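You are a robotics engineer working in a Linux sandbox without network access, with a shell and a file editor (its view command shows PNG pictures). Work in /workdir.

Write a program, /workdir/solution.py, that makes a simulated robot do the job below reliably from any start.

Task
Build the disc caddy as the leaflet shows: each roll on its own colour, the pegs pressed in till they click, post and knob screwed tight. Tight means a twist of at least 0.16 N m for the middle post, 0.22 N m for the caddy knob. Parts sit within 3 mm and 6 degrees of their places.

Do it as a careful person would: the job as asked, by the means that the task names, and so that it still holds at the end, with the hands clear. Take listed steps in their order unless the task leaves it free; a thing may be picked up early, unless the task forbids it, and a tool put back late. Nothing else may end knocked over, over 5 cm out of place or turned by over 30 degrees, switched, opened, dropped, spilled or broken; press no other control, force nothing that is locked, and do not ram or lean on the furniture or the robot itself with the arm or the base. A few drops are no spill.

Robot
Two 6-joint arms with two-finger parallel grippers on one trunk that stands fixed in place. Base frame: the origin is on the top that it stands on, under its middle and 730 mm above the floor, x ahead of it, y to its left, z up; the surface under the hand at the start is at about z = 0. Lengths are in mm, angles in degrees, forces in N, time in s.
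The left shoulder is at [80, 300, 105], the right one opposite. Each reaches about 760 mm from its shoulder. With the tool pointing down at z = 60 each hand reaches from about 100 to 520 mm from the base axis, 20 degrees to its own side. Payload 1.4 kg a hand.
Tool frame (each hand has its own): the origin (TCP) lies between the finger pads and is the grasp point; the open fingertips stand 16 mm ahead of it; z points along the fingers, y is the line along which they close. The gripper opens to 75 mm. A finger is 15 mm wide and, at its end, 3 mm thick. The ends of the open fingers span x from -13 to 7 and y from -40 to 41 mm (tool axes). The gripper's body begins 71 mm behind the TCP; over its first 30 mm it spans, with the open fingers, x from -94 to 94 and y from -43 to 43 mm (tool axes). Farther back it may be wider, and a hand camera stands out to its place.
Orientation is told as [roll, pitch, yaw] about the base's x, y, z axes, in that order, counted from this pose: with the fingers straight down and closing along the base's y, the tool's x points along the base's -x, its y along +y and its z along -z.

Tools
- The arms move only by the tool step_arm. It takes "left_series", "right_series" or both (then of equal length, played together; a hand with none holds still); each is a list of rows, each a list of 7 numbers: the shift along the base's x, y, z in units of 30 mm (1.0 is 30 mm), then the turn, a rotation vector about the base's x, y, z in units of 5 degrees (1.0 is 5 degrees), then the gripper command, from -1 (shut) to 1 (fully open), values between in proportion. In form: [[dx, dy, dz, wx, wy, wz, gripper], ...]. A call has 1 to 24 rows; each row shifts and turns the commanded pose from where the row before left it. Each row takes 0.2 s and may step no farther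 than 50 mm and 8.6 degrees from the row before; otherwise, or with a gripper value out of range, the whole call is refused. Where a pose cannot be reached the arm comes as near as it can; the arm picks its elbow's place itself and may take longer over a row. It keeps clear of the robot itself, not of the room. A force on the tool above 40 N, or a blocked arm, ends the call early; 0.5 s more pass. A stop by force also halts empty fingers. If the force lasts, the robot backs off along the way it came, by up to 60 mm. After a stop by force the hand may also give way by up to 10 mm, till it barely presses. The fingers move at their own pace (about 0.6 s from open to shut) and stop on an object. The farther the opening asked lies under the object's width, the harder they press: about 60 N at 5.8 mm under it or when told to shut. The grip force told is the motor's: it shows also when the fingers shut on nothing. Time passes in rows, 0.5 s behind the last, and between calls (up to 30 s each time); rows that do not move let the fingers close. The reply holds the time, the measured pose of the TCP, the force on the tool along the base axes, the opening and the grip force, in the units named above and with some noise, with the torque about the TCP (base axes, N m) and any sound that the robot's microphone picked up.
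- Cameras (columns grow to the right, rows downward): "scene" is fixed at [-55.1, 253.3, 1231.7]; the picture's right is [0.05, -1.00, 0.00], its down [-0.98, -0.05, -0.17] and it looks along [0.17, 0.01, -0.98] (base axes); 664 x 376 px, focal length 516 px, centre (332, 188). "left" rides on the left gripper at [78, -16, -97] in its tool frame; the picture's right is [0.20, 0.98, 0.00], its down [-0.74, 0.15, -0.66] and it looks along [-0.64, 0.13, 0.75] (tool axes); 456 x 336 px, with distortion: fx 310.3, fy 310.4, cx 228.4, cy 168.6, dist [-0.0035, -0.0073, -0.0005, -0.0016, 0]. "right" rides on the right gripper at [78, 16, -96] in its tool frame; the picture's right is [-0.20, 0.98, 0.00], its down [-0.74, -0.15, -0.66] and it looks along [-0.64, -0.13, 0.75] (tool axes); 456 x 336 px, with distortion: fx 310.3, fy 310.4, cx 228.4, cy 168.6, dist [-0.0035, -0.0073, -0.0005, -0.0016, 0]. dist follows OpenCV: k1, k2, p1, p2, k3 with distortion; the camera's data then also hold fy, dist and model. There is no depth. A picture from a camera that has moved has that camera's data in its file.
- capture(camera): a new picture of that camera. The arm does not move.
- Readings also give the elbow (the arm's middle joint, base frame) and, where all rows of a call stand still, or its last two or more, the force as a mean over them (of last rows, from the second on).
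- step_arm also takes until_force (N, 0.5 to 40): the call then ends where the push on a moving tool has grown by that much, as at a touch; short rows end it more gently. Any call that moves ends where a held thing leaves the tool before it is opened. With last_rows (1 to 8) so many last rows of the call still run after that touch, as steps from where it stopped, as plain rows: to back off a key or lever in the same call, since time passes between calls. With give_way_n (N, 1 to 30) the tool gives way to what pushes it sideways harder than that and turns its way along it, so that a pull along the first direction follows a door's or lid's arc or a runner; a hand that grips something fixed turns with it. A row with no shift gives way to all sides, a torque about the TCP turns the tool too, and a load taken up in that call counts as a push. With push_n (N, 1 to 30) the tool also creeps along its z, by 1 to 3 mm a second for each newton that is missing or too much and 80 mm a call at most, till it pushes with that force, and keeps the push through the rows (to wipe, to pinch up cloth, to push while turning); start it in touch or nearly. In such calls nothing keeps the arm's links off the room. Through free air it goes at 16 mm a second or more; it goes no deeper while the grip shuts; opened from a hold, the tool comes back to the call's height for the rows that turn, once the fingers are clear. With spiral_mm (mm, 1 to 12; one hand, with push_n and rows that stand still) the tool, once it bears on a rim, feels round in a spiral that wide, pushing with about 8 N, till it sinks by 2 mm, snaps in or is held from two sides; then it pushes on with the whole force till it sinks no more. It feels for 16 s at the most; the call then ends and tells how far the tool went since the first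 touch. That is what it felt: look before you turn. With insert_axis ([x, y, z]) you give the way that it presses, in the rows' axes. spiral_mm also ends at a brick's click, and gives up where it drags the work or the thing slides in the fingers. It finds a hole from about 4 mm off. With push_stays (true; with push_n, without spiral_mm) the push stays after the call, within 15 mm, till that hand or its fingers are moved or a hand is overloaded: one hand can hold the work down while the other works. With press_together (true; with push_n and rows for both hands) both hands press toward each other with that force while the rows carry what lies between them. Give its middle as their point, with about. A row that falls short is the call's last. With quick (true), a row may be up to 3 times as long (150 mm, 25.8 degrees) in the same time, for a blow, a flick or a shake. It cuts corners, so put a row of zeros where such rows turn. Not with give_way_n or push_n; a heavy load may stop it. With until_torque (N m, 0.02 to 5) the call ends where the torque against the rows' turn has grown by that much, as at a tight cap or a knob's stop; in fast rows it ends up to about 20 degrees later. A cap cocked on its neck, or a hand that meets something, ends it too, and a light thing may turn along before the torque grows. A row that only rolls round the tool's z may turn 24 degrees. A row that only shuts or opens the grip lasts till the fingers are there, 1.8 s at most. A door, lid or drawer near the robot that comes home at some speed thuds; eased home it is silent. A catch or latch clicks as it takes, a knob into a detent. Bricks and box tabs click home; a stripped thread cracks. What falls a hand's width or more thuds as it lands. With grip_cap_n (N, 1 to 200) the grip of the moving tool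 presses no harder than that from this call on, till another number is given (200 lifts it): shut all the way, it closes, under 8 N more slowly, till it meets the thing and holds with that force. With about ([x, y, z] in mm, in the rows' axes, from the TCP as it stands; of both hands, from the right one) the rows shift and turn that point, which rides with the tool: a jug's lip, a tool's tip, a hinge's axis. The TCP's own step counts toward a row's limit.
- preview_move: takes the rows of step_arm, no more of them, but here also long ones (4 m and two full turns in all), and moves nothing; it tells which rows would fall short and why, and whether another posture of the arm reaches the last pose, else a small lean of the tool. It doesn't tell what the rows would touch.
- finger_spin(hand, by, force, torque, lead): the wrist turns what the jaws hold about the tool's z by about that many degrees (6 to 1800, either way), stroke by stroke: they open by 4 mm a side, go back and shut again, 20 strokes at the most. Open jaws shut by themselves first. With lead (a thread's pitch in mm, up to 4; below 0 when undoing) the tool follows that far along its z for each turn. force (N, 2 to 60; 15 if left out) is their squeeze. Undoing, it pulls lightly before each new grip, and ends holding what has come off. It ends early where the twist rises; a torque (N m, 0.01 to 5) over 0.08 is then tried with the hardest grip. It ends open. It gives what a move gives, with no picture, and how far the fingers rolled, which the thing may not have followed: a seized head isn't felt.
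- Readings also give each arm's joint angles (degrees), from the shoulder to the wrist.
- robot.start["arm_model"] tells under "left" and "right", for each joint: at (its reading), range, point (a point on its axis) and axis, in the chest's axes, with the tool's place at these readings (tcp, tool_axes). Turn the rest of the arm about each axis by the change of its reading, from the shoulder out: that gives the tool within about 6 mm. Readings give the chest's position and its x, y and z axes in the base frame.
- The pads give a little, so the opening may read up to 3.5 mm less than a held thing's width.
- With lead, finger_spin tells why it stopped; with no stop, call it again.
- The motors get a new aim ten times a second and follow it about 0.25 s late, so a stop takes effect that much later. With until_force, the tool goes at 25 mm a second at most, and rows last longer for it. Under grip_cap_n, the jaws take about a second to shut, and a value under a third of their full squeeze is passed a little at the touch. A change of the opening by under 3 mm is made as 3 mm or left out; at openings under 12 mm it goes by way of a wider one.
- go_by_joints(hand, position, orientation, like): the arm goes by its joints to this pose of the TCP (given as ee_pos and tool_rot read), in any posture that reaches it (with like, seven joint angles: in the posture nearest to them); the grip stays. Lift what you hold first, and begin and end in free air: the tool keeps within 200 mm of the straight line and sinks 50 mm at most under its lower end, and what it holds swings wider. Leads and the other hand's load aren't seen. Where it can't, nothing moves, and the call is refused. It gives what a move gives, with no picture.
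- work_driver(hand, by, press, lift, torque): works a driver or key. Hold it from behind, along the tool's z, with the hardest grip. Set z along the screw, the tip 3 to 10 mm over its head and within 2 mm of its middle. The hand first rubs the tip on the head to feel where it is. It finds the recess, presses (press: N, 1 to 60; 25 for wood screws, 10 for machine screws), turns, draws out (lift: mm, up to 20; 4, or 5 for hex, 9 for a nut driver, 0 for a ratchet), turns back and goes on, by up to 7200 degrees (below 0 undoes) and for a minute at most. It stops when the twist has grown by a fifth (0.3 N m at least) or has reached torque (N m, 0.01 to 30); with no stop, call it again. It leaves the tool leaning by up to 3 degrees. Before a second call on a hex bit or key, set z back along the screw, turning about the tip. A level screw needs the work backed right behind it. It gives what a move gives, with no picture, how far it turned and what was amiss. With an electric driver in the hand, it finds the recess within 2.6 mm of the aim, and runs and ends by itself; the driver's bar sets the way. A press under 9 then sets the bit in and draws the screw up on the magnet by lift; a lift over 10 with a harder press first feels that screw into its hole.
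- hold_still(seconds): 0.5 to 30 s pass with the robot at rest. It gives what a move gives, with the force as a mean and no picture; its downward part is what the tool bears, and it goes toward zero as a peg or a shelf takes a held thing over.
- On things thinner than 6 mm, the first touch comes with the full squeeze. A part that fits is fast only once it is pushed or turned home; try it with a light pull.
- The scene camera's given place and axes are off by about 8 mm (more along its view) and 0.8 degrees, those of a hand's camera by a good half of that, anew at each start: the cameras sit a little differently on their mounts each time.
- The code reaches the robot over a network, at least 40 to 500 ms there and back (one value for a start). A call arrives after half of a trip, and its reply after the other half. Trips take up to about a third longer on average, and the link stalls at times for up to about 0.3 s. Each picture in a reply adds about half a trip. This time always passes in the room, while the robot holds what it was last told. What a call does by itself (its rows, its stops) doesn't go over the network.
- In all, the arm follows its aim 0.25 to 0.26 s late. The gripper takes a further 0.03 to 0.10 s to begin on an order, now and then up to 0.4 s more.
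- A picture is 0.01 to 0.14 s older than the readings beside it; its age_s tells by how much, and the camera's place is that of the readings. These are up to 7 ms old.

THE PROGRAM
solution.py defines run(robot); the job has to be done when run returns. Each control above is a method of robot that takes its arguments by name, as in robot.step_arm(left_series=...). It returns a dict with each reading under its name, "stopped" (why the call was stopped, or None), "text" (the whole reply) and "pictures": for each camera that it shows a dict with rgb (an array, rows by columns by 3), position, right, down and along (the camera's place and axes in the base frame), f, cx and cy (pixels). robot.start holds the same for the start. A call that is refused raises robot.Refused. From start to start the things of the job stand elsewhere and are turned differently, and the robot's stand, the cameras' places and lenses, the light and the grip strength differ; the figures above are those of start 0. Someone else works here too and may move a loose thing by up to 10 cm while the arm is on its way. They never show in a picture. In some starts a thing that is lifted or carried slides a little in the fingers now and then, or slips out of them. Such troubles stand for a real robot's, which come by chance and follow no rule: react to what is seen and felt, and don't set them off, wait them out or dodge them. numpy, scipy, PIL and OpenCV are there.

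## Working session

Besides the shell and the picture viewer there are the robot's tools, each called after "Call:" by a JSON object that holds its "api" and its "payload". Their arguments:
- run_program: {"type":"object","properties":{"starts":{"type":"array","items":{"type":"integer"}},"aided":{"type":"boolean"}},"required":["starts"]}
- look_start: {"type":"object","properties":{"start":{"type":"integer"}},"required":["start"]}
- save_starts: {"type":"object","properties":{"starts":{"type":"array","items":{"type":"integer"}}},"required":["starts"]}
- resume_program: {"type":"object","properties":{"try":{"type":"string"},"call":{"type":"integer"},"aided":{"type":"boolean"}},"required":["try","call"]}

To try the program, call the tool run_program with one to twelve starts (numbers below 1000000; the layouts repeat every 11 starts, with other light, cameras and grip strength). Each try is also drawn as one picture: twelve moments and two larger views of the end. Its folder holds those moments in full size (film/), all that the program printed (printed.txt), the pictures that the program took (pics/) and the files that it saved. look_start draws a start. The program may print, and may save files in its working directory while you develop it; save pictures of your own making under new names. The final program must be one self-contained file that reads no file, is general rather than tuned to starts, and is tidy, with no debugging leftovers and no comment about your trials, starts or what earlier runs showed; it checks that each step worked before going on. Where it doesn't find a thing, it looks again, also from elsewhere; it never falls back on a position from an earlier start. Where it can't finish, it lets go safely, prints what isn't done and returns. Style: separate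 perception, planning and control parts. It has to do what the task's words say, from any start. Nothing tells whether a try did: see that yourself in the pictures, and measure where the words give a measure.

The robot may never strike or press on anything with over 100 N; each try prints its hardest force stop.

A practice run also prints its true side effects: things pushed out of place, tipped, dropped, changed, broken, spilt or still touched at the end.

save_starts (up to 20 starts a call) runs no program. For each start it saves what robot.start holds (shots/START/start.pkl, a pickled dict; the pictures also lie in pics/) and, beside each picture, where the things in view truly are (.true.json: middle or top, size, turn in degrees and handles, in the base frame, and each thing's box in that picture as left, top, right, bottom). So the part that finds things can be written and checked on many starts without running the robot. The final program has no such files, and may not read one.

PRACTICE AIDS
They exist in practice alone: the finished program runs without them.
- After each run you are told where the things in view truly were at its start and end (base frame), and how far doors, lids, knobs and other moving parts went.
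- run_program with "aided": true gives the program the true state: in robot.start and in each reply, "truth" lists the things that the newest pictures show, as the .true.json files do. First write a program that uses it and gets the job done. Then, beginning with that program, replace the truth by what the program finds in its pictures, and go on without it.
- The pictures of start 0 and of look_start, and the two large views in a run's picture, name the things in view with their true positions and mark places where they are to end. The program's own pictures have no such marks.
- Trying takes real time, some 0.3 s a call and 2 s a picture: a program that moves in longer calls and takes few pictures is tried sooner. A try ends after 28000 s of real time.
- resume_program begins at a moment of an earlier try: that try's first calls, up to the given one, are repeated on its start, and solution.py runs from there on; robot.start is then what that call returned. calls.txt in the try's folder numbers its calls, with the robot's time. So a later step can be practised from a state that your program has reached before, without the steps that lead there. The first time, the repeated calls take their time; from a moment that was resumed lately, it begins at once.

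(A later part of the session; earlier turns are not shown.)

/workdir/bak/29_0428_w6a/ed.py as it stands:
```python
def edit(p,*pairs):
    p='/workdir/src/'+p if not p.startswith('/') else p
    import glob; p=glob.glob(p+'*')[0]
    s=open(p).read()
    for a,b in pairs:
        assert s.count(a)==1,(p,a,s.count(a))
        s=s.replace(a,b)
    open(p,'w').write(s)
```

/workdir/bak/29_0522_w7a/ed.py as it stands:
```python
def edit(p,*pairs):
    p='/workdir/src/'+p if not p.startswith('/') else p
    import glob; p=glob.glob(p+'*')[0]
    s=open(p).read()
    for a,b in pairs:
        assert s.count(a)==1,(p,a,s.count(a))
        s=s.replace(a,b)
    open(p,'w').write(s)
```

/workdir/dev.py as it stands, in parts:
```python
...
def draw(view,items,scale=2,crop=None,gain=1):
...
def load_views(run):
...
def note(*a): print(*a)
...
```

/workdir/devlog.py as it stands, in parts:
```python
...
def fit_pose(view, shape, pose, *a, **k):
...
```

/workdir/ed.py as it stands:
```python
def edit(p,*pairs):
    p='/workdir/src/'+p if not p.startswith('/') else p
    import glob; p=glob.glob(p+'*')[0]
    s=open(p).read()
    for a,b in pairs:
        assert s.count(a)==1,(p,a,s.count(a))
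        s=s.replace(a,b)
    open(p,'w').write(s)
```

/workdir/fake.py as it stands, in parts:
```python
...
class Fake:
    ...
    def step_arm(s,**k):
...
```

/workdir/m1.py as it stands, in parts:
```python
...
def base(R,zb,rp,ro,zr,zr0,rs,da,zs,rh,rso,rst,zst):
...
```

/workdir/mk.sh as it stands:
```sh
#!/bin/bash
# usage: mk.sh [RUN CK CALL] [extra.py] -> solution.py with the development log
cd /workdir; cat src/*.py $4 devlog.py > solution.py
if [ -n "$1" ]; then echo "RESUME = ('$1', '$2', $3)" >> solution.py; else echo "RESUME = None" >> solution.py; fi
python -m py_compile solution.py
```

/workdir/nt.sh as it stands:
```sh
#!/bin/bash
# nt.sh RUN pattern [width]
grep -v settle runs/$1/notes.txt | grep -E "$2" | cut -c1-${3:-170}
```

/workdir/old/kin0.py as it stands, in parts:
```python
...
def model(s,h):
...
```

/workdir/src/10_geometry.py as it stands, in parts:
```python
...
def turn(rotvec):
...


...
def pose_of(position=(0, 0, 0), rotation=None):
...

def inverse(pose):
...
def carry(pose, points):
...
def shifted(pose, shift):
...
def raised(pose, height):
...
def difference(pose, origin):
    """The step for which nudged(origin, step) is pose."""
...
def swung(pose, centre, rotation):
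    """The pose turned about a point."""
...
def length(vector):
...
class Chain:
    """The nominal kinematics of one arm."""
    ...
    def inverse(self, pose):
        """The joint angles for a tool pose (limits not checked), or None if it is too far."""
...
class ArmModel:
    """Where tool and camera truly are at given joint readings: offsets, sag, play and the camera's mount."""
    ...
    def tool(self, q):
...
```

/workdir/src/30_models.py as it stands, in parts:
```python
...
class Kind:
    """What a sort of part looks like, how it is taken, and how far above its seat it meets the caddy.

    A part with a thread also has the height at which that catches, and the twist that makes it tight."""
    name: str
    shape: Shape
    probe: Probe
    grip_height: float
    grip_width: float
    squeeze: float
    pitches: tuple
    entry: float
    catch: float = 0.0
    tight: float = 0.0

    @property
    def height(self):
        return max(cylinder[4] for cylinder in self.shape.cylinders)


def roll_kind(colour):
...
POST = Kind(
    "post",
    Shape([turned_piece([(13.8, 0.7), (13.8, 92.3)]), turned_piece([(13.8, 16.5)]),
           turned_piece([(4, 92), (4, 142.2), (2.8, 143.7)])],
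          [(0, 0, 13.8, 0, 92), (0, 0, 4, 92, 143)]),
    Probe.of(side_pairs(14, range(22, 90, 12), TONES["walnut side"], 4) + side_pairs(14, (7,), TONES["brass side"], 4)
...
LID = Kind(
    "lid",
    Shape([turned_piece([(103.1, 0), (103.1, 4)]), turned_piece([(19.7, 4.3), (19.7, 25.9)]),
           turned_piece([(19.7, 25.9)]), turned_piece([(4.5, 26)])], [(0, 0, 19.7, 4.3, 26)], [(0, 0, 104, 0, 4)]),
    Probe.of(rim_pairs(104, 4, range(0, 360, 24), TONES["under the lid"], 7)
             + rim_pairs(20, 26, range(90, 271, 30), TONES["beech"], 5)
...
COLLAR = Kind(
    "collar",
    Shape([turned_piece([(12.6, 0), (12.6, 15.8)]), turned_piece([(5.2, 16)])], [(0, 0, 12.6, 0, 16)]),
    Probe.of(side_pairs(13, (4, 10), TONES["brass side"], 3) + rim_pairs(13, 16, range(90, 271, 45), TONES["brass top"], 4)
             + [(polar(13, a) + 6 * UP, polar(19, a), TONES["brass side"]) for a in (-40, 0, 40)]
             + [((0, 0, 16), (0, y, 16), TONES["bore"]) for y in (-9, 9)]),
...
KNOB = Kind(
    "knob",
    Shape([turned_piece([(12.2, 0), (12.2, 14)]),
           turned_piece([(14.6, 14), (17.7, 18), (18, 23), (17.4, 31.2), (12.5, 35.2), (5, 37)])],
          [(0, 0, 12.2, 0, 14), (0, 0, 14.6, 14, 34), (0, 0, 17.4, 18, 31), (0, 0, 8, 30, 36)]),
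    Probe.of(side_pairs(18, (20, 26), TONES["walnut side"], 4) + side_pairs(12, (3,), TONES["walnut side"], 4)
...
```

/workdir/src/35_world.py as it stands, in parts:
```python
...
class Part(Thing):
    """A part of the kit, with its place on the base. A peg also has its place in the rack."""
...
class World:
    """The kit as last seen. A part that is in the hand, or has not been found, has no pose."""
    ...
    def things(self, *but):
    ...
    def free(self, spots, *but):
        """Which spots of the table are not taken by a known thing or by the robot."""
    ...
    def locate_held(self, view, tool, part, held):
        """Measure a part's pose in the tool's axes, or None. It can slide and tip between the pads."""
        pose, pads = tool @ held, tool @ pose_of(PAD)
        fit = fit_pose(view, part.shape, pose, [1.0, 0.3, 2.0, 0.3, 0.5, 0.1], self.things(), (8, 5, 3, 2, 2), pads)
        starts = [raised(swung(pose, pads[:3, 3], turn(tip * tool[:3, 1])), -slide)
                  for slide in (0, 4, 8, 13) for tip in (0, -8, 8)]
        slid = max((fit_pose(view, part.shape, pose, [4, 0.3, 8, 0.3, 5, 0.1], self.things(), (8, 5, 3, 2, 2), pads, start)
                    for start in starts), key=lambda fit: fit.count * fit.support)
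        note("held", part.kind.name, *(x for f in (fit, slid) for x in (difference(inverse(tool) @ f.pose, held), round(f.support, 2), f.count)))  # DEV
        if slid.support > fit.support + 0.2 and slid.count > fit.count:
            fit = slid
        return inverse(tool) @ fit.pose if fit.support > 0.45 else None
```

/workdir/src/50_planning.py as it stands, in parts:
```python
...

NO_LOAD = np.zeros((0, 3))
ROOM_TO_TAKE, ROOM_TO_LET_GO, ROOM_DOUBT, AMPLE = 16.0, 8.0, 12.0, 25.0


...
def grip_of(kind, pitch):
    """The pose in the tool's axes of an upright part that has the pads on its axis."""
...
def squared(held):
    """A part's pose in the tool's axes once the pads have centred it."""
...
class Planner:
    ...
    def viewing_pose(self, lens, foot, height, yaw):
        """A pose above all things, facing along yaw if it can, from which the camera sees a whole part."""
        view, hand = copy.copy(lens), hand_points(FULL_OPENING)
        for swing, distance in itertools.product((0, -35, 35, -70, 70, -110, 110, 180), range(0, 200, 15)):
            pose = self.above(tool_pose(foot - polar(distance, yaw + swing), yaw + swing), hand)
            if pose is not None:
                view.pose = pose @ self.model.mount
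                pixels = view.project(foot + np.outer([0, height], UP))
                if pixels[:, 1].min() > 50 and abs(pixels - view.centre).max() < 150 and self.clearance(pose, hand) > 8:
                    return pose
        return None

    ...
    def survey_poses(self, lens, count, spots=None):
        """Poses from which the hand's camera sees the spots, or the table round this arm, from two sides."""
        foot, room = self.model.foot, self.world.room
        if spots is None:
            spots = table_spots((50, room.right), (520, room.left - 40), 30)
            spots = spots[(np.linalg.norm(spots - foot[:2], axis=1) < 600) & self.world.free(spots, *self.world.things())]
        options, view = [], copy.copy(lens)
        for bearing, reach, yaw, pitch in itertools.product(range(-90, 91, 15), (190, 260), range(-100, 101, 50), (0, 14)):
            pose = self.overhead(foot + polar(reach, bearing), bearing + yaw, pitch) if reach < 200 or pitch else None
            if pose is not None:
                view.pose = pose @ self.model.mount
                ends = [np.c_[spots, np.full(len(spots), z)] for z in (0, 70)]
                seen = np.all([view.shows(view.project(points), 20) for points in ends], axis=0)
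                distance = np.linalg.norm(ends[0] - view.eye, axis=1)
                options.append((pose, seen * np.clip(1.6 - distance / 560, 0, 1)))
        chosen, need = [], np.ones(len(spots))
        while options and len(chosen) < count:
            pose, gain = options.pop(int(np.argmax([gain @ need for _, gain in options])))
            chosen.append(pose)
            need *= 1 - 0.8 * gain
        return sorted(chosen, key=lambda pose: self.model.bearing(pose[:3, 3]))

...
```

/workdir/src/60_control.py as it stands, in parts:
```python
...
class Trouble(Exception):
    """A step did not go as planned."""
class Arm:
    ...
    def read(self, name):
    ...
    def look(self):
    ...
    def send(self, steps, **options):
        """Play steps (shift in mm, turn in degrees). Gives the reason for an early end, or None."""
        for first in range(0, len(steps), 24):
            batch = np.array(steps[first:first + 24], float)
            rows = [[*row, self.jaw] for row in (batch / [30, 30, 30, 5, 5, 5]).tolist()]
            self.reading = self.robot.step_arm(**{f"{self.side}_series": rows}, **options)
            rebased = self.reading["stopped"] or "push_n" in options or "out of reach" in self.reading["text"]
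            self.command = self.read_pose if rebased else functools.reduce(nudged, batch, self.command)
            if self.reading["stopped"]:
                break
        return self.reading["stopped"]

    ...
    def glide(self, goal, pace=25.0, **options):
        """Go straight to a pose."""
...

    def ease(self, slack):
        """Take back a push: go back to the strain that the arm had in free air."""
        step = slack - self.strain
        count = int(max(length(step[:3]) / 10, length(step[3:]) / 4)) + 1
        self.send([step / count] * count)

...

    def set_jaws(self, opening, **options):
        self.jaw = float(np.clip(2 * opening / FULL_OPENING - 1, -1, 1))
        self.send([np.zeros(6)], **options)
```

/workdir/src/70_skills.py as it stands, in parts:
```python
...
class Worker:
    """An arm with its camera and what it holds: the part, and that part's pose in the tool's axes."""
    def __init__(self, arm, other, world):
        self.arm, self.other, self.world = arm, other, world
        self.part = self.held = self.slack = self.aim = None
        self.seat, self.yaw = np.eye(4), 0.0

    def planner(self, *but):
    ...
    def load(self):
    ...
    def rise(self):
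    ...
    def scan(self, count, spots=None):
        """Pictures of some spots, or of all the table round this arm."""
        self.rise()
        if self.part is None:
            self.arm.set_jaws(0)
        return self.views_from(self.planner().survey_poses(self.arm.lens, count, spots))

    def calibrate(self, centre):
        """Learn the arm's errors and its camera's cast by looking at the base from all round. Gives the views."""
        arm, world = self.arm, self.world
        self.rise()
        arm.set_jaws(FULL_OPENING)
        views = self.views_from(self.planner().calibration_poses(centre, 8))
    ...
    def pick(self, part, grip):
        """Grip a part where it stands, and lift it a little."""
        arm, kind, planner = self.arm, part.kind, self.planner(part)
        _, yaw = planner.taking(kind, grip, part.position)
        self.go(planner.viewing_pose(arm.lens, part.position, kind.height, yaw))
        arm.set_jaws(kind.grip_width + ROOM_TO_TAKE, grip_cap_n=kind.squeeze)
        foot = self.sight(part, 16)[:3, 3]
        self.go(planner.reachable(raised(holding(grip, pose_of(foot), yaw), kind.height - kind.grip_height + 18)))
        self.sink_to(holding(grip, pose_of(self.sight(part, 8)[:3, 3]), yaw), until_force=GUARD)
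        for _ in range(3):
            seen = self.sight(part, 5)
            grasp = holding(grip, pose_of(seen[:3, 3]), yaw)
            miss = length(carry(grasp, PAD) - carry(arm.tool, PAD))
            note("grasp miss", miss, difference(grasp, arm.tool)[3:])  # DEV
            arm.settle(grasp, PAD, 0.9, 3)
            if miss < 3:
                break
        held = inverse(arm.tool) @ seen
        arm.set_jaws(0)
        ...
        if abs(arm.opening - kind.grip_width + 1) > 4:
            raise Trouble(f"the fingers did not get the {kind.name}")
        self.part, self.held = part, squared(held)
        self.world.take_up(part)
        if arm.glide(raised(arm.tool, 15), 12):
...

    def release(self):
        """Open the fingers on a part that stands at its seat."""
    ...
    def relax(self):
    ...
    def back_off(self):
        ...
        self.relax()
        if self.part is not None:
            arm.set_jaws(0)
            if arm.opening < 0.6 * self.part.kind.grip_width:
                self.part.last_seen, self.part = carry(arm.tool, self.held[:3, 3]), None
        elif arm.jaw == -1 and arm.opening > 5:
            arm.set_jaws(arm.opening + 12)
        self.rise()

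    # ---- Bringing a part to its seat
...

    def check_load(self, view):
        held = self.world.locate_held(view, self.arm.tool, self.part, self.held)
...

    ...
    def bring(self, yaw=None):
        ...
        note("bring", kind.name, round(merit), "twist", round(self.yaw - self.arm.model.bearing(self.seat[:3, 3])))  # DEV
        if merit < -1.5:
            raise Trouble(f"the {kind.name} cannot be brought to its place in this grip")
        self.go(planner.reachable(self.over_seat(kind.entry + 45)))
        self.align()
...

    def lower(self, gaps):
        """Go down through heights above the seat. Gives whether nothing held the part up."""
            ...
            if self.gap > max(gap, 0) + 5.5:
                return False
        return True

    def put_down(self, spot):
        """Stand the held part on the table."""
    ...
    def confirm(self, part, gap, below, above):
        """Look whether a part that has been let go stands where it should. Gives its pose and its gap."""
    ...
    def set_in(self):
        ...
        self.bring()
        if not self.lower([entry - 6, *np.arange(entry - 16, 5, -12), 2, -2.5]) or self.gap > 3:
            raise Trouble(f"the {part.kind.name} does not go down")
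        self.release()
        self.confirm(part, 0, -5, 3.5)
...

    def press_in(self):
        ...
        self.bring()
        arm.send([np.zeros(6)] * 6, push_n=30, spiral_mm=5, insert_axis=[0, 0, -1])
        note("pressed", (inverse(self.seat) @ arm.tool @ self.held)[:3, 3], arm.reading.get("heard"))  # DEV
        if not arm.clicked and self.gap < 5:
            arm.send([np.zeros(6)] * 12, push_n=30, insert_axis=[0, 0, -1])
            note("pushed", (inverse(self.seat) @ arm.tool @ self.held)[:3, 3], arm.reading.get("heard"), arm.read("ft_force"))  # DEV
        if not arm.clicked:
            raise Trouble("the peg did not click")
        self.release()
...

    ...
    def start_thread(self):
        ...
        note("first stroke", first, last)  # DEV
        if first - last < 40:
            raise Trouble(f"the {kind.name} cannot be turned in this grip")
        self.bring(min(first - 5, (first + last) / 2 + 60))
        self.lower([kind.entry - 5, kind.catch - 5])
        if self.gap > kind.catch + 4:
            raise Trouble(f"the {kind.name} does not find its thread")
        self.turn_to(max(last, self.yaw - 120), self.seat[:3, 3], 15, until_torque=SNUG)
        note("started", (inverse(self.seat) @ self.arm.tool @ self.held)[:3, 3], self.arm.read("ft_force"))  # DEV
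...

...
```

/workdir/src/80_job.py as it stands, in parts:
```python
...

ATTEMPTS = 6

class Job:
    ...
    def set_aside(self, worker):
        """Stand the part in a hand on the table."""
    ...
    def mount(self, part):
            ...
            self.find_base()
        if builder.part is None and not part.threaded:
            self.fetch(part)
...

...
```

```bash
cd /workdir && cat > solution.py <<'E'
def run(robot):
    def s(n,g,row=(0,0,0),**k):
        r=robot.step_arm(left_series=[[*row,0,0,0,g]]*n,**k)
        print(r['time'],k,r['left_ee_pos'],r['left_tool_rot'],r['left_ft_force'],r.get('heard'),r['stopped'])
    s(12,-1,push_n=30,insert_axis=[0,0,-1])
    s(12,-1,push_n=1,insert_axis=[0,0,-1])
    s(4,-1,(0,0,-0.15),until_force=1.5)
    s(1,-0.47)
    s(5,-0.47,(0,0,0.4))
E
```

```text
(no output)
```

Call:
{"api": "resume_program", "payload": {"try": "031_start8", "call": 494}}

```text
start 8: the program ran to its end; ended at 849 s after 5 calls; force stops 0; side effects: none; picture: runs/033_start8/film.png
truly, at the start (base frame, mm): caddy base middle [283.0, 153.0, 18.0], turned -83.0 degrees; disc roll middle [295.0, -97.0, 24.0], turned 89.0 degrees; disc roll middle [106.0, 83.0, 24.0], turned 96.0 degrees; disc roll middle [264.0, -15.0, 24.0], turned 115.0 degrees; disc roll middle [159.0, -103.0, 24.0], turned 69.0 degrees; disc roll middle [368.0, -12.0, 24.0], turned 88.0 degrees; caddy lid middle [419.0, 441.0, 13.0], turned 86.0 degrees; brass collar middle [385.0, -79.0, 8.0], turned 109.0 degrees; guide peg middle [146.0, 507.0, 48.0], turned 112.0 degrees; guide peg middle [161.0, 470.0, 48.0], turned 112.0 degrees; guide peg middle [207.0, 359.0, 48.0], turned 112.0 degrees; guide peg middle [190.0, 525.0,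 48.0], turned 112.0 degrees; guide peg middle [205.0, 488.0, 48.0], turned 112.0 degrees; guide peg middle [251.0, 377.0, 48.0], turned 112.0 degrees; middle post middle [316.0, -195.0, 72.0], turned 84.0 degrees; caddy knob middle [261.0, -208.0, 19.0], turned 105.0 degrees
truly, at the end (base frame, mm): caddy base middle [283.0, 153.0, 18.0], turned -82.0 degrees; disc roll middle [224.0, 145.0, 46.0], turned 16.0 degrees; disc roll middle [272.0, 97.0, 46.0], turned 108.0 degrees; disc roll middle [334.0, 126.0, 46.0], turned 105.0 degrees; disc roll middle [324.0, 194.0, 46.0], turned 148.0 degrees; disc roll middle [257.0, 206.0, 46.0], turned -152.0 degrees; caddy lid middle [419.0, 441.0, 13.0], turned 86.0 degrees; brass collar middle [385.0, -79.0, 8.0], turned 109.0 degrees; guide peg middle [327.0, 230.0, 65.0], turned 84.0 degrees; guide peg middle [224.0, 220.0, 64.0], turned 53.0 degrees; guide peg middle [201.0, 119.0, 64.0], turned 0.0 degrees; guide peg middle [290.0, 66.0, 65.0], turned -10.0 degrees; guide peg middle [207.0, 359.0, 48.0], turned 113.0 degrees; guide peg middle [360.0, 194.0, 65.0], turned 113.0 degrees; guide peg middle [267.0, 241.0, 65.0], turned 43.0 degrees; guide peg middle [195.0, 167.0, 65.0], turned 5.0 degrees
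842.2 {'push_n': 30, 'insert_axis': [0, 0, -1]} [285.6, 65.7, 90.3] [-0.7, -3.6, -56.6] [0.7, -1.4, 28.9] snap None
845.2 {'push_n': 1, 'insert_axis': [0, 0, -1]} [287.6, 63.1, 93.5] [-1.0, -2.4, -56.7] [-2.2, 3.2, 5.7] None None
846.1 {'until_force': 1.5} [287.6, 63.5, 94.3] [-0.8, -2.5, -56.8] [0.6, 0.3, -0.2] None stopped in row 1 (left hand): the force on the tool changed by as much as was asked; the commanded pose now lies on the row's line, as far along as the tool got
847.2 {} [287.6, 63.3, 94.2] [-0.8, -2.5, -56.8] [-0.3, -1.0, 0.3] None None
848.8 {} [287.3, 63.6, 153.7] [-0.7, -2.7, -56.8] [-3.9, 3.0, -2.1] None None
```

```bash
cd /workdir && ls shots | tr '\n' ' '; python - <<'E'
import json,glob
names={}
for f in glob.glob('shots/*/**/*.true.json',recursive=True):
    d=json.load(open(f))
    d=d if isinstance(d,list) else d.get('things',d)
    for t in d:
        names.setdefault(t['name'],t)
for k,v in names.items(): print(k,{a:b for a,b in v.items() if a in('size','middle','top')})
E
python - <<'E'
import cv2,numpy as np,glob
ims=[cv2.imread(glob.glob(f'/workdir/shots/{k}/pics/*scene.png')[0]) for k in (2,5,8,9)]
cv2.imwrite('/workdir/tmp/a.png',np.vstack([np.hstack(ims[:2]),np.hstack(ims[2:])]))
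E
```

```text
0 1 10 11 12 13 14 15 16 17 18 19 2 3 4 5 6 7 8 9 caddy base {'size': [212.0, 212.0, 36.0]}
disc roll {'size': [50.0, 50.0, 48.0]}
caddy lid {'size': [208.0, 208.0, 26.0]}
brass collar {'size': [26.0, 26.0, 16.0]}
guide peg {'size': [12.0, 12.0, 81.0]}
middle post {'size': [28.0, 28.0, 143.0]}
caddy knob {'size': [36.0, 36.0, 37.0]}
```

View /workdir/tmp/a.png

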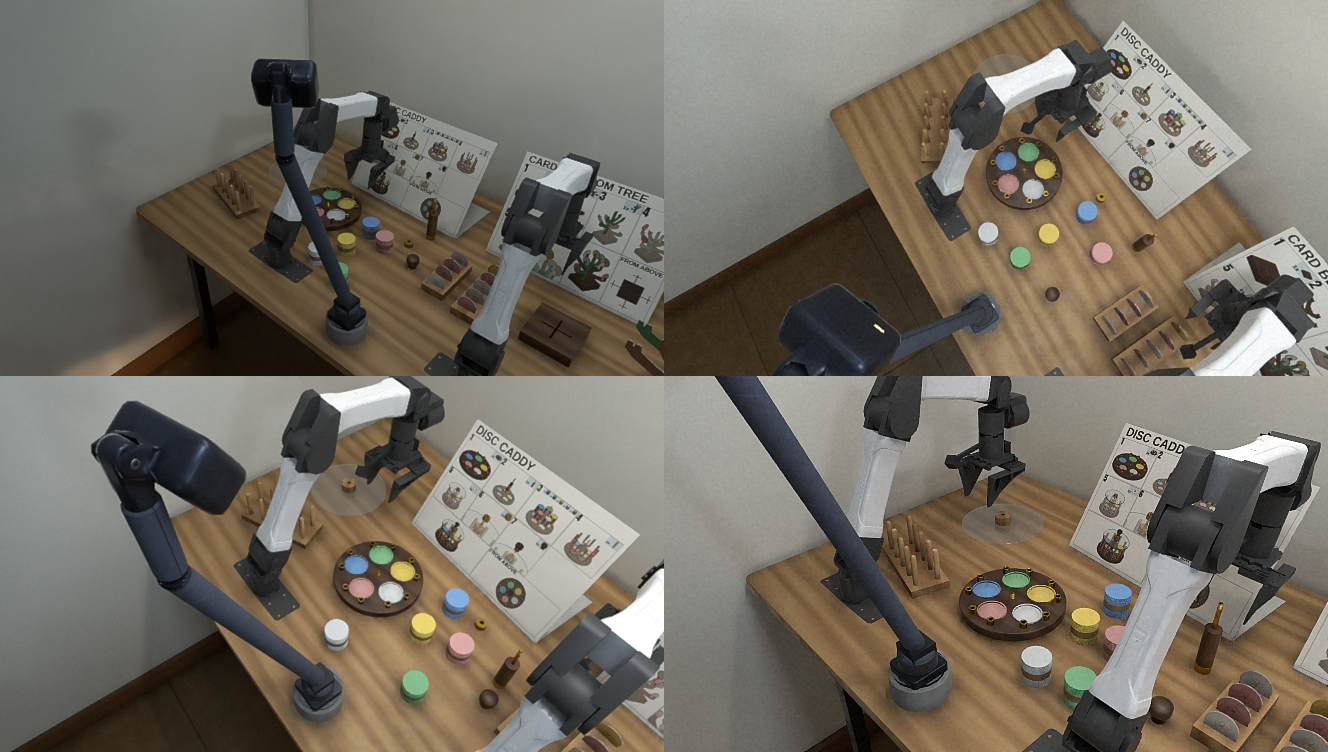

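```bash
cd /workdir && python - <<'E'
from ed import edit
edit('50',
("""            spots = spots[(np.linalg.norm(spots - foot[:2], axis=1) < 600) & self.world.free(spots, *self.world.things())]
""","""            spots = spots[(np.linalg.norm(spots - foot[:2], axis=1) < 600) & self.world.free(spots, *self.world.things())]
            spots = spots[np.linalg.norm(spots - middle[:2], axis=1) < KIT_REACH]
"""),
("""        foot, room = self.model.foot, self.world.room
""","""        foot, room = self.model.foot, self.world.room
        middle = foot if self.world.base.pose is None else self.world.base.position
"""),
("""            if pose is not None:
                view.pose = pose @ self.model.mount
                ends =""","""            if pose is not None and length((pose[:3, 3] - middle)[:2]) < KIT_REACH:
                view.pose = pose @ self.model.mount
                ends ="""),
("NO_LOAD = np.zeros((0, 3))\n","NO_LOAD = np.zeros((0, 3))\nKIT_REACH = 600.0\n"))
edit('60',
("""    def ease(self, slack):""","""    def push(self, force, **options):
        \"\"\"Push straight down, and then take the push back by a stop at a touch. Gives whether something clicked.\"\"\"
        stopped = self.send([np.zeros(6)] * 12, push_n=force, insert_axis=[0, 0, -1], **options)
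        clicked = any(sound in str(self.reading.get("heard")) for sound in ("snap", "click"))
        if not stopped:
            self.send([[0, 0, -3, 0, 0, 0]] * 3, until_force=1.0)
            note("eased", self.read("ft_force"))  # DEV
        return clicked

    def ease(self, slack):"""),
("""    @property
    def clicked(self):
        return any(sound in str(self.reading.get("heard")) for sound in ("snap", "click"))

""",""),
("""            rebased = self.reading["stopped"] or "push_n" in options or "out of reach" in self.reading["text"]""",
"""            rebased = self.reading["stopped"] or "out of reach" in self.reading["text"]"""),
("""    def set_jaws(self, opening, **options):""","""    def holds_something(self):
        \"\"\"Shut the jaws, and tell whether anything is between them.\"\"\"
        self.jaw = -1.0
        self.send([np.zeros(6)] * 8)
        return self.opening > 4

    def set_jaws(self, opening, **options):"""))
edit('70',
("""        if self.part is not None:
            arm.set_jaws(0)
            if arm.opening < 0.6 * self.part.kind.grip_width:
                self.part.last_seen, self.part = carry(arm.tool, self.held[:3, 3]), None
        elif arm.jaw == -1 and arm.opening > 5:
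            arm.set_jaws(arm.opening + 12)
        self.rise()
""","""        if self.part is None:
            if arm.jaw == -1 and arm.opening > 5:
                arm.set_jaws(arm.opening + 12)
        elif arm.holds_something():
            self.held = self.world.search_held(arm.look(), arm.tool, self.part, self.held)
        else:
            self.part.last_seen, self.part = carry(arm.tool, self.held[:3, 3]), None
        self.rise()
"""),
("""        self.part, self.held = part, squared(held)
""","""        self.part, self.held, self.awkward = part, squared(held), False
"""),
("""        self.seat, self.yaw = np.eye(4), 0.0
""","""        self.seat, self.yaw, self.awkward = np.eye(4), 0.0, False
"""),
("""    def check_load(self, view):""","""    def require_grip(self, good, complaint):
        if not good:
            self.awkward = True
            raise Trouble(f"the {self.part.kind.name} {complaint}")

    def check_load(self, view):"""),
("""        if merit < -1.5:
            raise Trouble(f"the {kind.name} cannot be brought to its place in this grip")
""","""        self.require_grip(merit > -1.5, "cannot be brought to its place in this grip")
"""),
("""        if first - last < 40:
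            raise Trouble(f"the {kind.name} cannot be turned in this grip")
""","""        self.require_grip(abs(self.arm.opening - kind.grip_width) < 5, "hangs by its thin end")
        self.require_grip(first - last > 40, "cannot be turned in this grip")
"""),
("""        self.lower([kind.entry - 5, kind.catch - 5])
        if self.gap > kind.catch + 4:
            raise Trouble(f"the {kind.name} does not find its thread")
""","""        self.seek([kind.entry - 5, kind.catch - 5], kind.catch + 4)
"""),
("""        if not self.lower([entry - 6, *np.arange(entry - 16, 5, -12), 2, -2.5]) or self.gap > 3:
            raise Trouble(f"the {part.kind.name} does not go down")
""","""        self.seek([entry - 6, *np.arange(entry - 16, 5, -12), 2, -2.5], 3)
"""),
("""        \"\"\"Go down through heights above the seat. Gives whether nothing held the part up.\"\"\"""",
"""        \"\"\"Go down through heights above the seat, until something holds the part up.\"\"\""""),
("""                return False
        return True

""","""                break

    def seek(self, gaps, goal):
        \"\"\"Lower the held part until its gap is under goal, feeling round for the hole if it bears on a rim.\"\"\"
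        self.lower(gaps)
        if self.gap > goal:
            self.relax()
            self.arm.push(8, spiral_mm=4)
            note("sought", (inverse(self.seat) @ self.arm.tool @ self.held)[:3, 3])  # DEV
            self.lower([gap for gap in gaps[:-1] if gap < self.gap] + gaps[-1:])
        if self.gap > goal:
            raise Trouble(f"the {self.part.kind.name} does not go down")

"""),
("""        arm.send([np.zeros(6)] * 6, push_n=30, spiral_mm=5, insert_axis=[0, 0, -1])
        note("pressed", (inverse(self.seat) @ arm.tool @ self.held)[:3, 3], arm.reading.get("heard"))  # DEV
        if not arm.clicked and self.gap < 5:
            arm.send([np.zeros(6)] * 12, push_n=30, insert_axis=[0, 0, -1])
            note("pushed", (inverse(self.seat) @ arm.tool @ self.held)[:3, 3], arm.reading.get("heard"), arm.read("ft_force"))  # DEV
        if not arm.clicked:
""","""        clicked = arm.push(30, spiral_mm=5)
        note("pressed", (inverse(self.seat) @ arm.tool @ self.held)[:3, 3], clicked or None)  # DEV
        if not clicked and self.gap < 5:
            clicked = arm.push(30)
            note("pushed", (inverse(self.seat) @ arm.tool @ self.held)[:3, 3], clicked, arm.read("ft_force"))  # DEV
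        if not clicked:
"""))
edit('35',
("""        return inverse(tool) @ fit.pose if fit.support > 0.45 else None
""","""        return inverse(tool) @ fit.pose if fit.support > 0.45 else None

    def search_held(self, view, tool, part, held):
        \"\"\"The likeliest pose in the tool's axes of a part that may have slid or swung far between the pads.\"\"\"
        pads = tool @ pose_of(PAD)
        slides = np.arange(-12, part.kind.height - part.kind.grip_height, 6)
        starts = [swung(tool @ held @ pose_of(-slide * UP), pads[:3, 3], turn(tip * tool[:3, 1]))
                  for slide in slides for tip in (0, -10, 10, -22, 22, -35, 35, -50, 50, -70, 70, -90, 90)]
        fit = max((fit_pose(view, part.shape, start, [4, 0.3, 4, 0.3, 5, 0.1], self.things(), (8, 5, 3, 2, 2), pads)
                   for start in starts), key=lambda fit: fit.count * fit.support ** 2)
        note("held search", part.kind.name, difference(inverse(tool) @ fit.pose, held), round(fit.support, 2), fit.count)  # DEV
        return inverse(tool) @ fit.pose if fit.support > 0.6 else held
"""))
edit('80',
("""        if builder.part is None and not part.threaded:""","""        if builder.part is not None and builder.awkward:
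            self.set_aside(builder)
        if builder.part is None and not part.threaded:"""))
E
cat > t54.py <<'E'
from dev import *
import time
st,L,V=load_views('031_start2')
w=World.__new__(World); w.things=lambda *a:[]
e=V[22].e; arm=ArmModel(Chain('left'),e['mount'],e['errors'])
p=Part.of(POST,(0,0,0)); ims=[]
for k in (22,23,24,30):
    v=V[k]; tool=arm.tool(v.angles); t=time.time()
    h=w.search_held(v,tool,p,grip_of(POST,8)); print(time.time()-t,h[:3,3])
    ims.append(draw(v,[(POST.shape,tool@h)],1))
cv2.imwrite('tmp/a.png',np.hstack(ims)[::-1,::-1])
E
python t54.py
```

```text
held search post [ 7.73  0.36 41.37 -0.2   1.87 -0.01] 0.98 117
1.535602331161499 [ 17.31   0.36 126.63]
held search post [ 7.86  0.28 40.35 -0.18  1.46  0.  ] 0.95 113
1.626807689666748 [ 17.44   0.28 125.61]
held search post [ 7.93  0.08 39.98 -0.09  1.32  0.  ] 0.94 113
1.5807840824127197 [ 17.5    0.08 125.24]
held search post [ 9.18 -0.17 42.56  0.04  1.89  0.  ] 0.92 107
1.6683831214904785 [ 18.76  -0.17 127.82]
```

View /workdir/tmp/a.png

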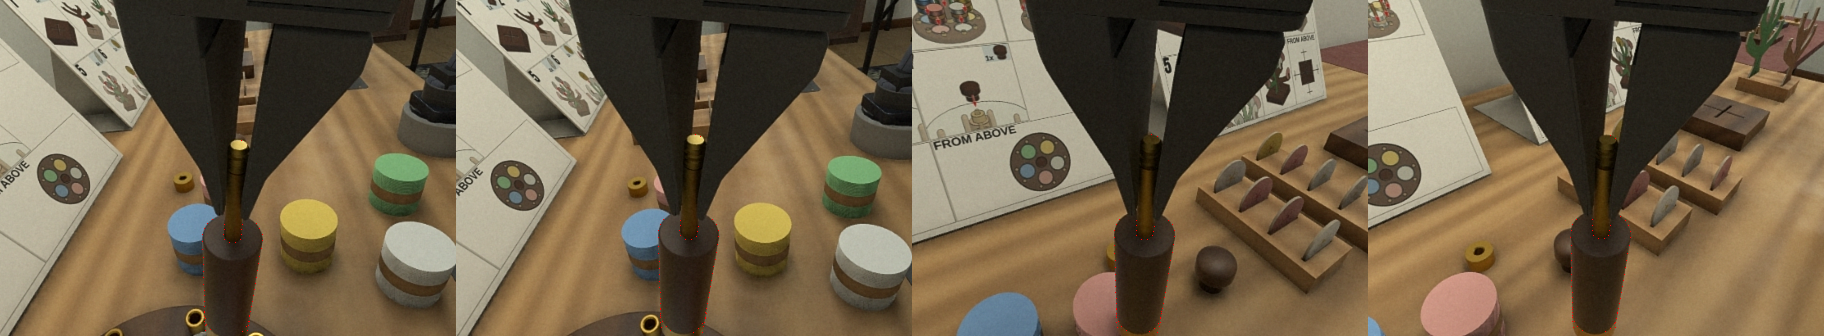

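```bash
cd /workdir && sed -i 's/^ATTEMPTS = 6/ATTEMPTS = 8/' src/80_job.py && cat > f_rod.py <<'E'

_pick=Worker.pick; _done=[]
def _p(self,part,grip):
    if part.kind is POST and not _done:
        _done.append(1); w=POST.grip_width; POST.grip_width=8
        _pick(self,part,grip@pose_of(-40*UP)); POST.grip_width=w
        self.arm.glide(raised(self.arm.tool,40)); self.held=grip
        raise Trouble('injected')
    _pick(self,part,grip)
Worker.pick=_p
_al=Worker.align
def _a(self,needed=True):
    _al(self,needed)
    if self.part.kind in (POST,LID,COLLAR,KNOB): self.seat=shifted(self.seat,[1.6,1.6,0])
Worker.align=_a
E
sed -i 's/^@dataclass\nclass Kind/&/' src/30_models.py && python - <<'E'
from ed import edit
edit('30',("@dataclass\nclass Kind:","@dataclass(eq=False)\nclass Kind:"))
E
./mk.sh "" "" "" f_rod.py
```

```text
(no output)
```

Call:
{"api": "run_program", "payload": {"starts": [8]}}

```text
start 8: the program ran to its end; ended at 1244 s after 711 calls; force stops 0; side effects: none; picture: runs/034_start8/film.png
truly, at the start (base frame, mm): caddy base middle [283.0, 153.0, 18.0], turned -83.0 degrees; disc roll middle [295.0, -97.0, 24.0], turned 89.0 degrees; disc roll middle [106.0, 83.0, 24.0], turned 96.0 degrees; disc roll middle [264.0, -15.0, 24.0], turned 115.0 degrees; disc roll middle [159.0, -103.0, 24.0], turned 69.0 degrees; disc roll middle [368.0, -12.0, 24.0], turned 88.0 degrees; caddy lid middle [419.0, 441.0, 13.0], turned 86.0 degrees; brass collar middle [385.0, -79.0, 8.0], turned 109.0 degrees; guide peg middle [146.0, 507.0, 48.0], turned 112.0 degrees; guide peg middle [161.0, 470.0, 48.0], turned 112.0 degrees; guide peg middle [207.0, 359.0, 48.0], turned 112.0 degrees; guide peg middle [190.0, 525.0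, 48.0], turned 112.0 degrees; guide peg middle [205.0, 488.0, 48.0], turned 112.0 degrees; guide peg middle [251.0, 377.0, 48.0], turned 112.0 degrees; middle post middle [316.0, -195.0, 72.0], turned 84.0 degrees; caddy knob middle [261.0, -208.0, 19.0], turned 105.0 degrees
truly, at the end (base frame, mm): caddy base middle [345.0, 211.0, 18.0], turned -97.0 degrees; disc roll middle [289.0, 221.0, 49.0], turned -14.0 degrees; disc roll middle [322.0, 159.0, 46.0], turned 99.0 degrees; disc roll middle [389.0, 175.0, 49.0], turned 95.0 degrees; disc roll middle [394.0, 245.0, 55.0], turned 124.0 degrees; disc roll middle [332.0, 270.0, 48.0], turned -140.0 degrees; caddy lid middle [419.0, 441.0, 13.0], turned 86.0 degrees; brass collar middle [385.0, -79.0, 8.0], turned 109.0 degrees; guide peg middle [391.0, 136.0, 64.0], turned 36.0 degrees; guide peg middle [288.0, 145.0, 64.0], turned -13.0 degrees; guide peg middle [264.0, 246.0, 64.0], turned -15.0 degrees; guide peg middle [353.0, 301.0, 65.0], turned 15.0 degrees; guide peg middle [142.0, -21.0, 41.0], turned 43.0 degrees; guide peg middle [432.0, 232.0, 65.0], turned 98.0 degrees; guide peg middle [425.0, 172.0, 65.0], turned -3.0 degrees; guide peg middle [332.0, 124.0, 65.0], turned -17.0 degrees
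Trouble: a pose is out of reach
Trouble: the post hangs by its thin end
Trouble: the peg did not click
Trouble: the peg did not click
Trouble: stopped on the way: out of reach
Trouble: the base is not where it was
Trouble: the base is not where it was
Trouble: the base is not where it was
Trouble: the base is not where it was
Trouble: the base is not where it was
Trouble: the base is not where it was
Giving up: too much trouble with one step
Not done: peg, lid, collar, knob
```

```bash
cd /workdir && ./nt.sh 034_start8 'TROUBLE|=====|sought|held search|pressed|pushed|eased|base again|!|put|bring post' 190 | cut -c1-190 | head -90
```

```text
[57 p18 t89] ===== post
[76 p23 t131] TROUBLE a pose is out of reach
[78 p24 t133] held search post [ 4.28 -0.07  1.64  0.09  1.66  0.  ] 0.98 109
[80 p24 t141] TROUBLE the post hangs by its thin end
[82 p25 t143] held search post [ 0.27 -0.42 -0.41  0.2   0.05 -0.01] 0.95 106
[103 p30 t174] bring post 1 twist 60
[117 p32 t210]   ! step_arm ['the left tool went since the first touch: [0.0, 0.0, -2.3]']
[118 p32 t211]   ! step_arm ["stopped in row 2 (left hand): the force on the tool changed by as much as was asked; the commanded pose now lies on the row's line, as far along as the tool got
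[118 p32 t211] eased [ 0.1 -0.8  1.3]
[118 p32 t211] sought [-4.21 -1.86  2.25]
[180 p37 t362]   ! step_arm ['stopped in row 9 (left hand): the torque grew by the amount asked; the commanded pose is now the measured one']
[191 p38 t376] ===== blue roll
[219 p44 t413] ===== pink roll
[247 p50 t451] ===== yellow roll
[272 p56 t484] ===== green roll
[302 p62 t522] ===== white roll
[327 p68 t556] ===== peg
[346 p73 t590]   ! step_arm ['the left tool went since the first touch: [-1.8, 0.9, -7.6]', 'heard: snap', 'stopped in row 12 (left hand): it sank and bears again, or is held from two sides;
[346 p73 t590] pressed [-0.81 -1.31  0.2 ] True
[347 p73 t591] ===== peg
[373 p78 t638]   ! step_arm ['the left tool went since the first touch: [0.4, -2.0, -5.7]', 'heard: snap', 'stopped in row 12 (left hand): it sank and bears again, or is held from two sides;
[373 p78 t638] pressed [-1.49 -0.3  -0.51] True
[374 p78 t640] ===== peg
[393 p83 t674]   ! step_arm ['the left tool went since the first touch: [-1.6, 0.4, -5.0]', 'heard: snap', 'stopped in row 12 (left hand): it sank and bears again, or is held from two sides;
[393 p83 t674] pressed [-0.57  0.01  0.36] True
[394 p83 t675] ===== peg
[417 p88 t725]   ! step_arm ['the left tool went since the first touch: [-2.5, -1.8, 0.0]']
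[418 p88 t726]   ! step_arm ["stopped in row 2 (left hand): the force on the tool changed by as much as was asked; the commanded pose now lies on the row's line, as far along as the tool got
[418 p88 t726] eased [ 0.5 -0.4  1. ]
[418 p88 t726] pressed [-0.26 -0.32 10.99] None
[418 p88 t726] TROUBLE the peg did not click
[420 p89 t728] held search peg [-0.02 -0.14 -1.07  0.07 -0.74 -0.  ] 0.93 40
[429 p91 t753]   ! step_arm ['the left tool went since the first touch: [-1.7, -0.9, -5.7]', 'heard: snap', 'stopped in row 12 (left hand): it sank and bears again, or is held from two sides
[429 p91 t753] pressed [-1.07  0.68  1.41] True
[430 p91 t754] ===== peg
[455 p96 t795]   ! step_arm ['the left tool went since the first touch: [-1.3, 1.2, -5.2]', 'heard: snap', 'stopped in row 12 (left hand): it sank and bears again, or is held from two sides;
[455 p96 t795] pressed [-0.96 -0.68 -0.58] True
[456 p96 t796] ===== peg
[476 p101 t831]   ! step_arm ['the left tool went since the first touch: [-0.4, 0.9, -4.9]', 'heard: snap', 'stopped in row 12 (left hand): it sank and bears again, or is held from two sides
[476 p101 t831] pressed [ 0.73 -0.13 -0.56] True
[477 p101 t832] ===== peg
[504 p106 t872]   ! step_arm ['the left tool went since the first touch: [-0.7, 0.3, -6.0]', 'heard: snap', 'stopped in row 12 (left hand): it sank and bears again, or is held from two sides
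[504 p106 t872] pressed [-1.29 -1.4  -1.1 ] True
[505 p106 t873] ===== peg
[524 p111 t920]   ! step_arm ['the left tool went since the first touch: [-0.2, -3.3, -4.2]']
[525 p111 t921]   ! step_arm ["stopped in row 2 (left hand): the force on the tool changed by as much as was asked; the commanded pose now lies on the row's line, as far along as the tool go
[525 p111 t921] eased [ 0.  -0.4  0.9]
[525 p111 t921] pressed [-0.1   0.05  2.13] None
[526 p111 t924]   ! step_arm ['heard: snap']
[527 p111 t925]   ! step_arm ["stopped in row 1 (left hand): the force on the tool changed by as much as was asked; the commanded pose now lies on the row's line, as far along as the tool go
[527 p111 t925] eased [ 0.3 -0.2  2.9]
[527 p111 t925] pushed [ 0.69  0.17 -1.18] True [ 0.3 -0.2  2.9]
[528 p111 t926] ===== peg
[548 p116 t958]   ! step_arm ['the left tool went since the first touch: [-0.6, 0.8, -6.4]', 'heard: snap', 'stopped in row 12 (left hand): it sank and bears again, or is held from two sides
[548 p116 t958] pressed [ 2.21 -0.81 -1.5 ] True
[549 p116 t960] ===== peg
[572 p121 t1009]   ! step_arm ['the left tool went since the first touch: [1.2, -2.4, -4.0]']
[573 p121 t1010]   ! step_arm ['heard: snap', "stopped in row 2 (left hand): the force on the tool changed by as much as was asked; the commanded pose now lies on the row's line, as far alon
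[573 p121 t1010] eased [-1.6  0.4 -0.5]
[573 p121 t1010] pressed [-0.41 -1.11 -0.17] None
[575 p121 t1014]   ! step_arm ["stopped in row 2 (left hand): the force on the tool changed by as much as was asked; the commanded pose now lies on the row's line, as far along as the tool g
[575 p121 t1014] eased [ 0.7 -0.8  2.8]
[575 p121 t1014] pushed [ 0.   -1.58 -1.15] False [ 0.7 -0.8  2.8]
[575 p121 t1014] TROUBLE the peg did not click
[577 p122 t1016] held search peg [-0.64  0.11 -1.93 -0.08 -1.63  0.01] 1.0 31
[578 p122 t1019] TROUBLE stopped on the way: out of reach
[579 p122 t1021]   ! step_arm ['heard: pop, thud']
[580 p123 t1021] held search peg [-14.52   0.29   7.92  -0.1  -11.66   0.01] 1.0 33
[585 p124 t1029] TROUBLE the base is not where it was
[587 p125 t1032] held search peg [ 1.26 -0.23 -2.17  0.05 -0.3   0.  ] 1.0 20
[600 p128 t1054] base again [ 63.61  56.48   1.1   -0.13   0.19 -12.87] 0.5801056338028169 659
[607 p130 t1067] TROUBLE the base is not where it was
[609 p131 t1070] held search peg [-0.51  0.17  3.47 -0.06  1.49 -0.  ] 0.95 21
[622 p134 t1091] base again [ 1.69 -0.31  1.52 -0.6   0.09  0.23] 0.6315270935960591 641
[629 p136 t1104] TROUBLE the base is not where it was
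[631 p137 t1107] held search peg [-1.23  0.14  1.61 -0.03  0.04 -0.  ] 0.95 21
[644 p140 t1129] base again [ 1.62 -0.6   1.63 -0.56  0.12 -0.02] 0.6433430515063168 662
[651 p142 t1142] TROUBLE the base is not where it was
[653 p143 t1145] held search peg [ 0.45 -0.07 -0.67  0.04 -0.09  0.  ] 0.95 20
[666 p146 t1166] base again [ 2.16 -0.73  1.99 -0.53 -0.01  0.04] 0.63671875 652
[673 p148 t1180] TROUBLE the base is not where it was
[675 p149 t1183] held search peg [ 2.55 -0.42 -4.93  0.1  -0.97  0.  ] 1.0 20
[688 p152 t1204] base again [ 1.3  -0.47  1.66 -0.45  0.08 -0.01] 0.636986301369863 651
[695 p154 t1217] TROUBLE the base is not where it was
[697 p155 t1220] held search peg [ 1.   -0.17 -2.18  0.   -0.54 -0.  ] 0.95 19
```

View /workdir/runs/034_start8/film.png

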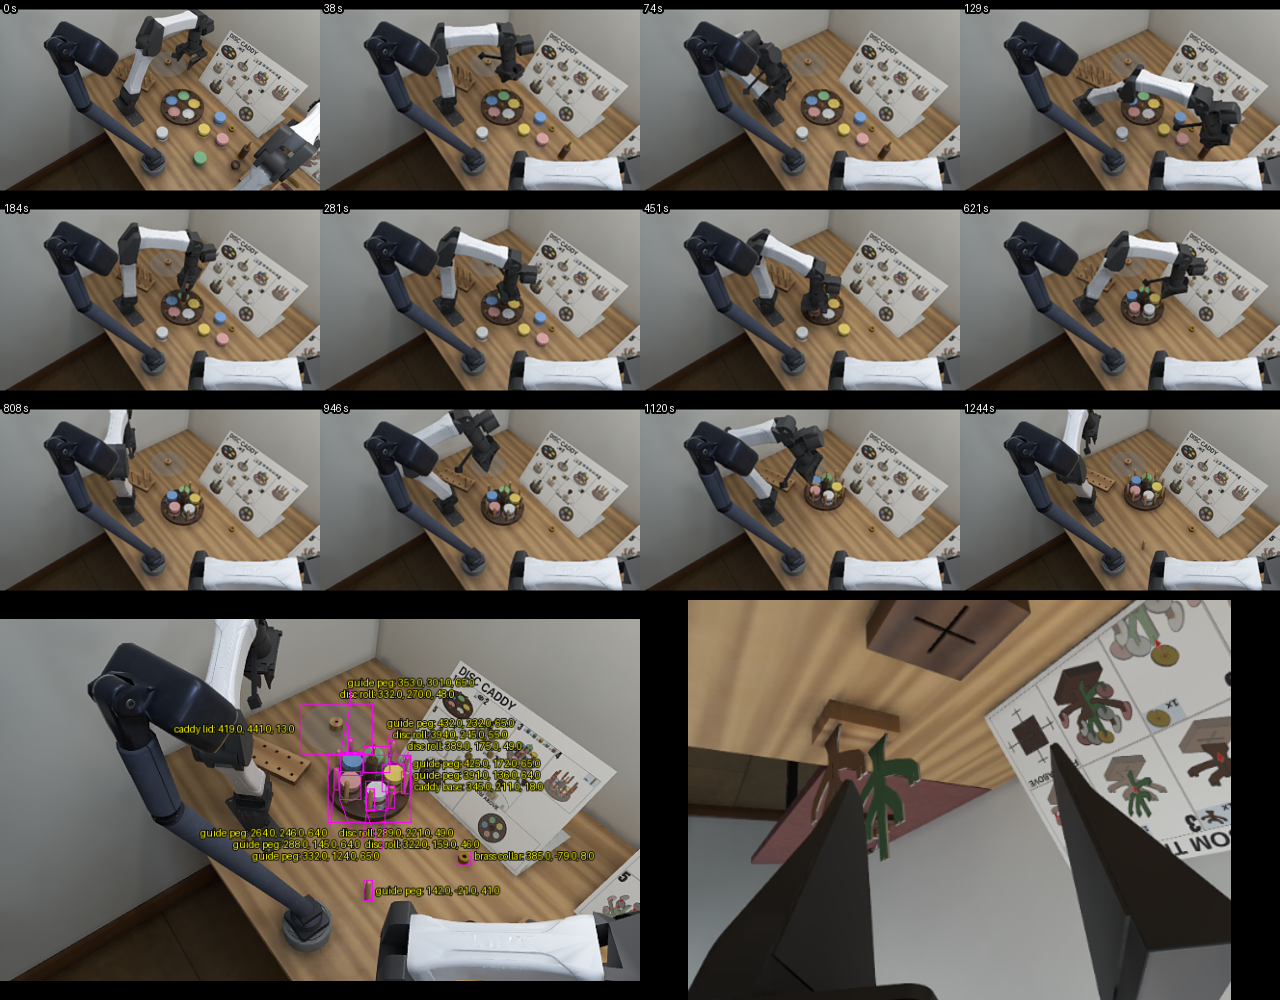

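```bash
cd /workdir && python - <<'E'
from ed import edit
edit('60',
("""        stopped = self.send([np.zeros(6)] * 12, push_n=force, insert_axis=[0, 0, -1], **options)
        clicked = any(sound in str(self.reading.get("heard")) for sound in ("snap", "click"))
        if not stopped:
            self.send([[0, 0, -3, 0, 0, 0]] * 3, until_force=1.0)
            note("eased", self.read("ft_force"))  # DEV
        return clicked
""","""        stopped = self.send([np.zeros(6)] * 12, push_n=force, insert_axis=[0, 0, -1], **options)
        heard = str(self.reading.get("heard"))
        if not stopped:
            self.send([[0, 0, -3, 0, 0, 0]] * 3, until_force=1.0)
            heard += str(self.reading.get("heard"))
        return "snap" in heard or "click" in heard
"""))
edit('70',
("""        if not clicked and self.gap < 5:
            clicked = arm.push(30)
            note("pushed", (inverse(self.seat) @ arm.tool @ self.held)[:3, 3], clicked, arm.read("ft_force"))  # DEV
        if not clicked:
            raise Trouble("the peg did not click")
        self.release()
""","""        if not clicked and self.gap > 5.5:
            raise Trouble("the peg does not find its socket")
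        clicked = clicked or arm.push(30) or arm.push(30)
        self.release()
        if not clicked:
            self.confirm(part, 0, -4, 1.5)
"""),
("""        self.confirm(part, kind.catch, -3, kind.catch + 5)
        part.threaded = True
""","""        part.threaded = True
"""))
E
./mk.sh && grep -n "held search" runs/034_start8/notes.txt | head -3 >/dev/null; sed -n '/def start_thread/,/def tighten/p' src/70_skills.py
```

```text
    def start_thread(self):
        """Set the held part on its thread and give it a first turn."""
        part, kind = self.part, self.part.kind
        foot = carry(self.world.base.pose, part.seat + (kind.entry + 4) * UP)
        first, last = self.planner().widest_stroke(kind, self.held, foot)
        note("first stroke", first, last)  # DEV
        self.require_grip(abs(self.arm.opening - kind.grip_width) < 5, "hangs by its thin end")
        self.require_grip(first - last > 40, "cannot be turned in this grip")
        self.bring(min(first - 5, (first + last) / 2 + 60))
        self.seek([kind.entry - 5, kind.catch - 5], kind.catch + 4)
        self.turn_to(max(last, self.yaw - 120), self.seat[:3, 3], 15, until_torque=SNUG)
        note("started", (inverse(self.seat) @ self.arm.tool @ self.held)[:3, 3], self.arm.read("ft_force"))  # DEV
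        self.release()
        part.threaded = True

    def tighten(self, kind, centre, first, last):
```

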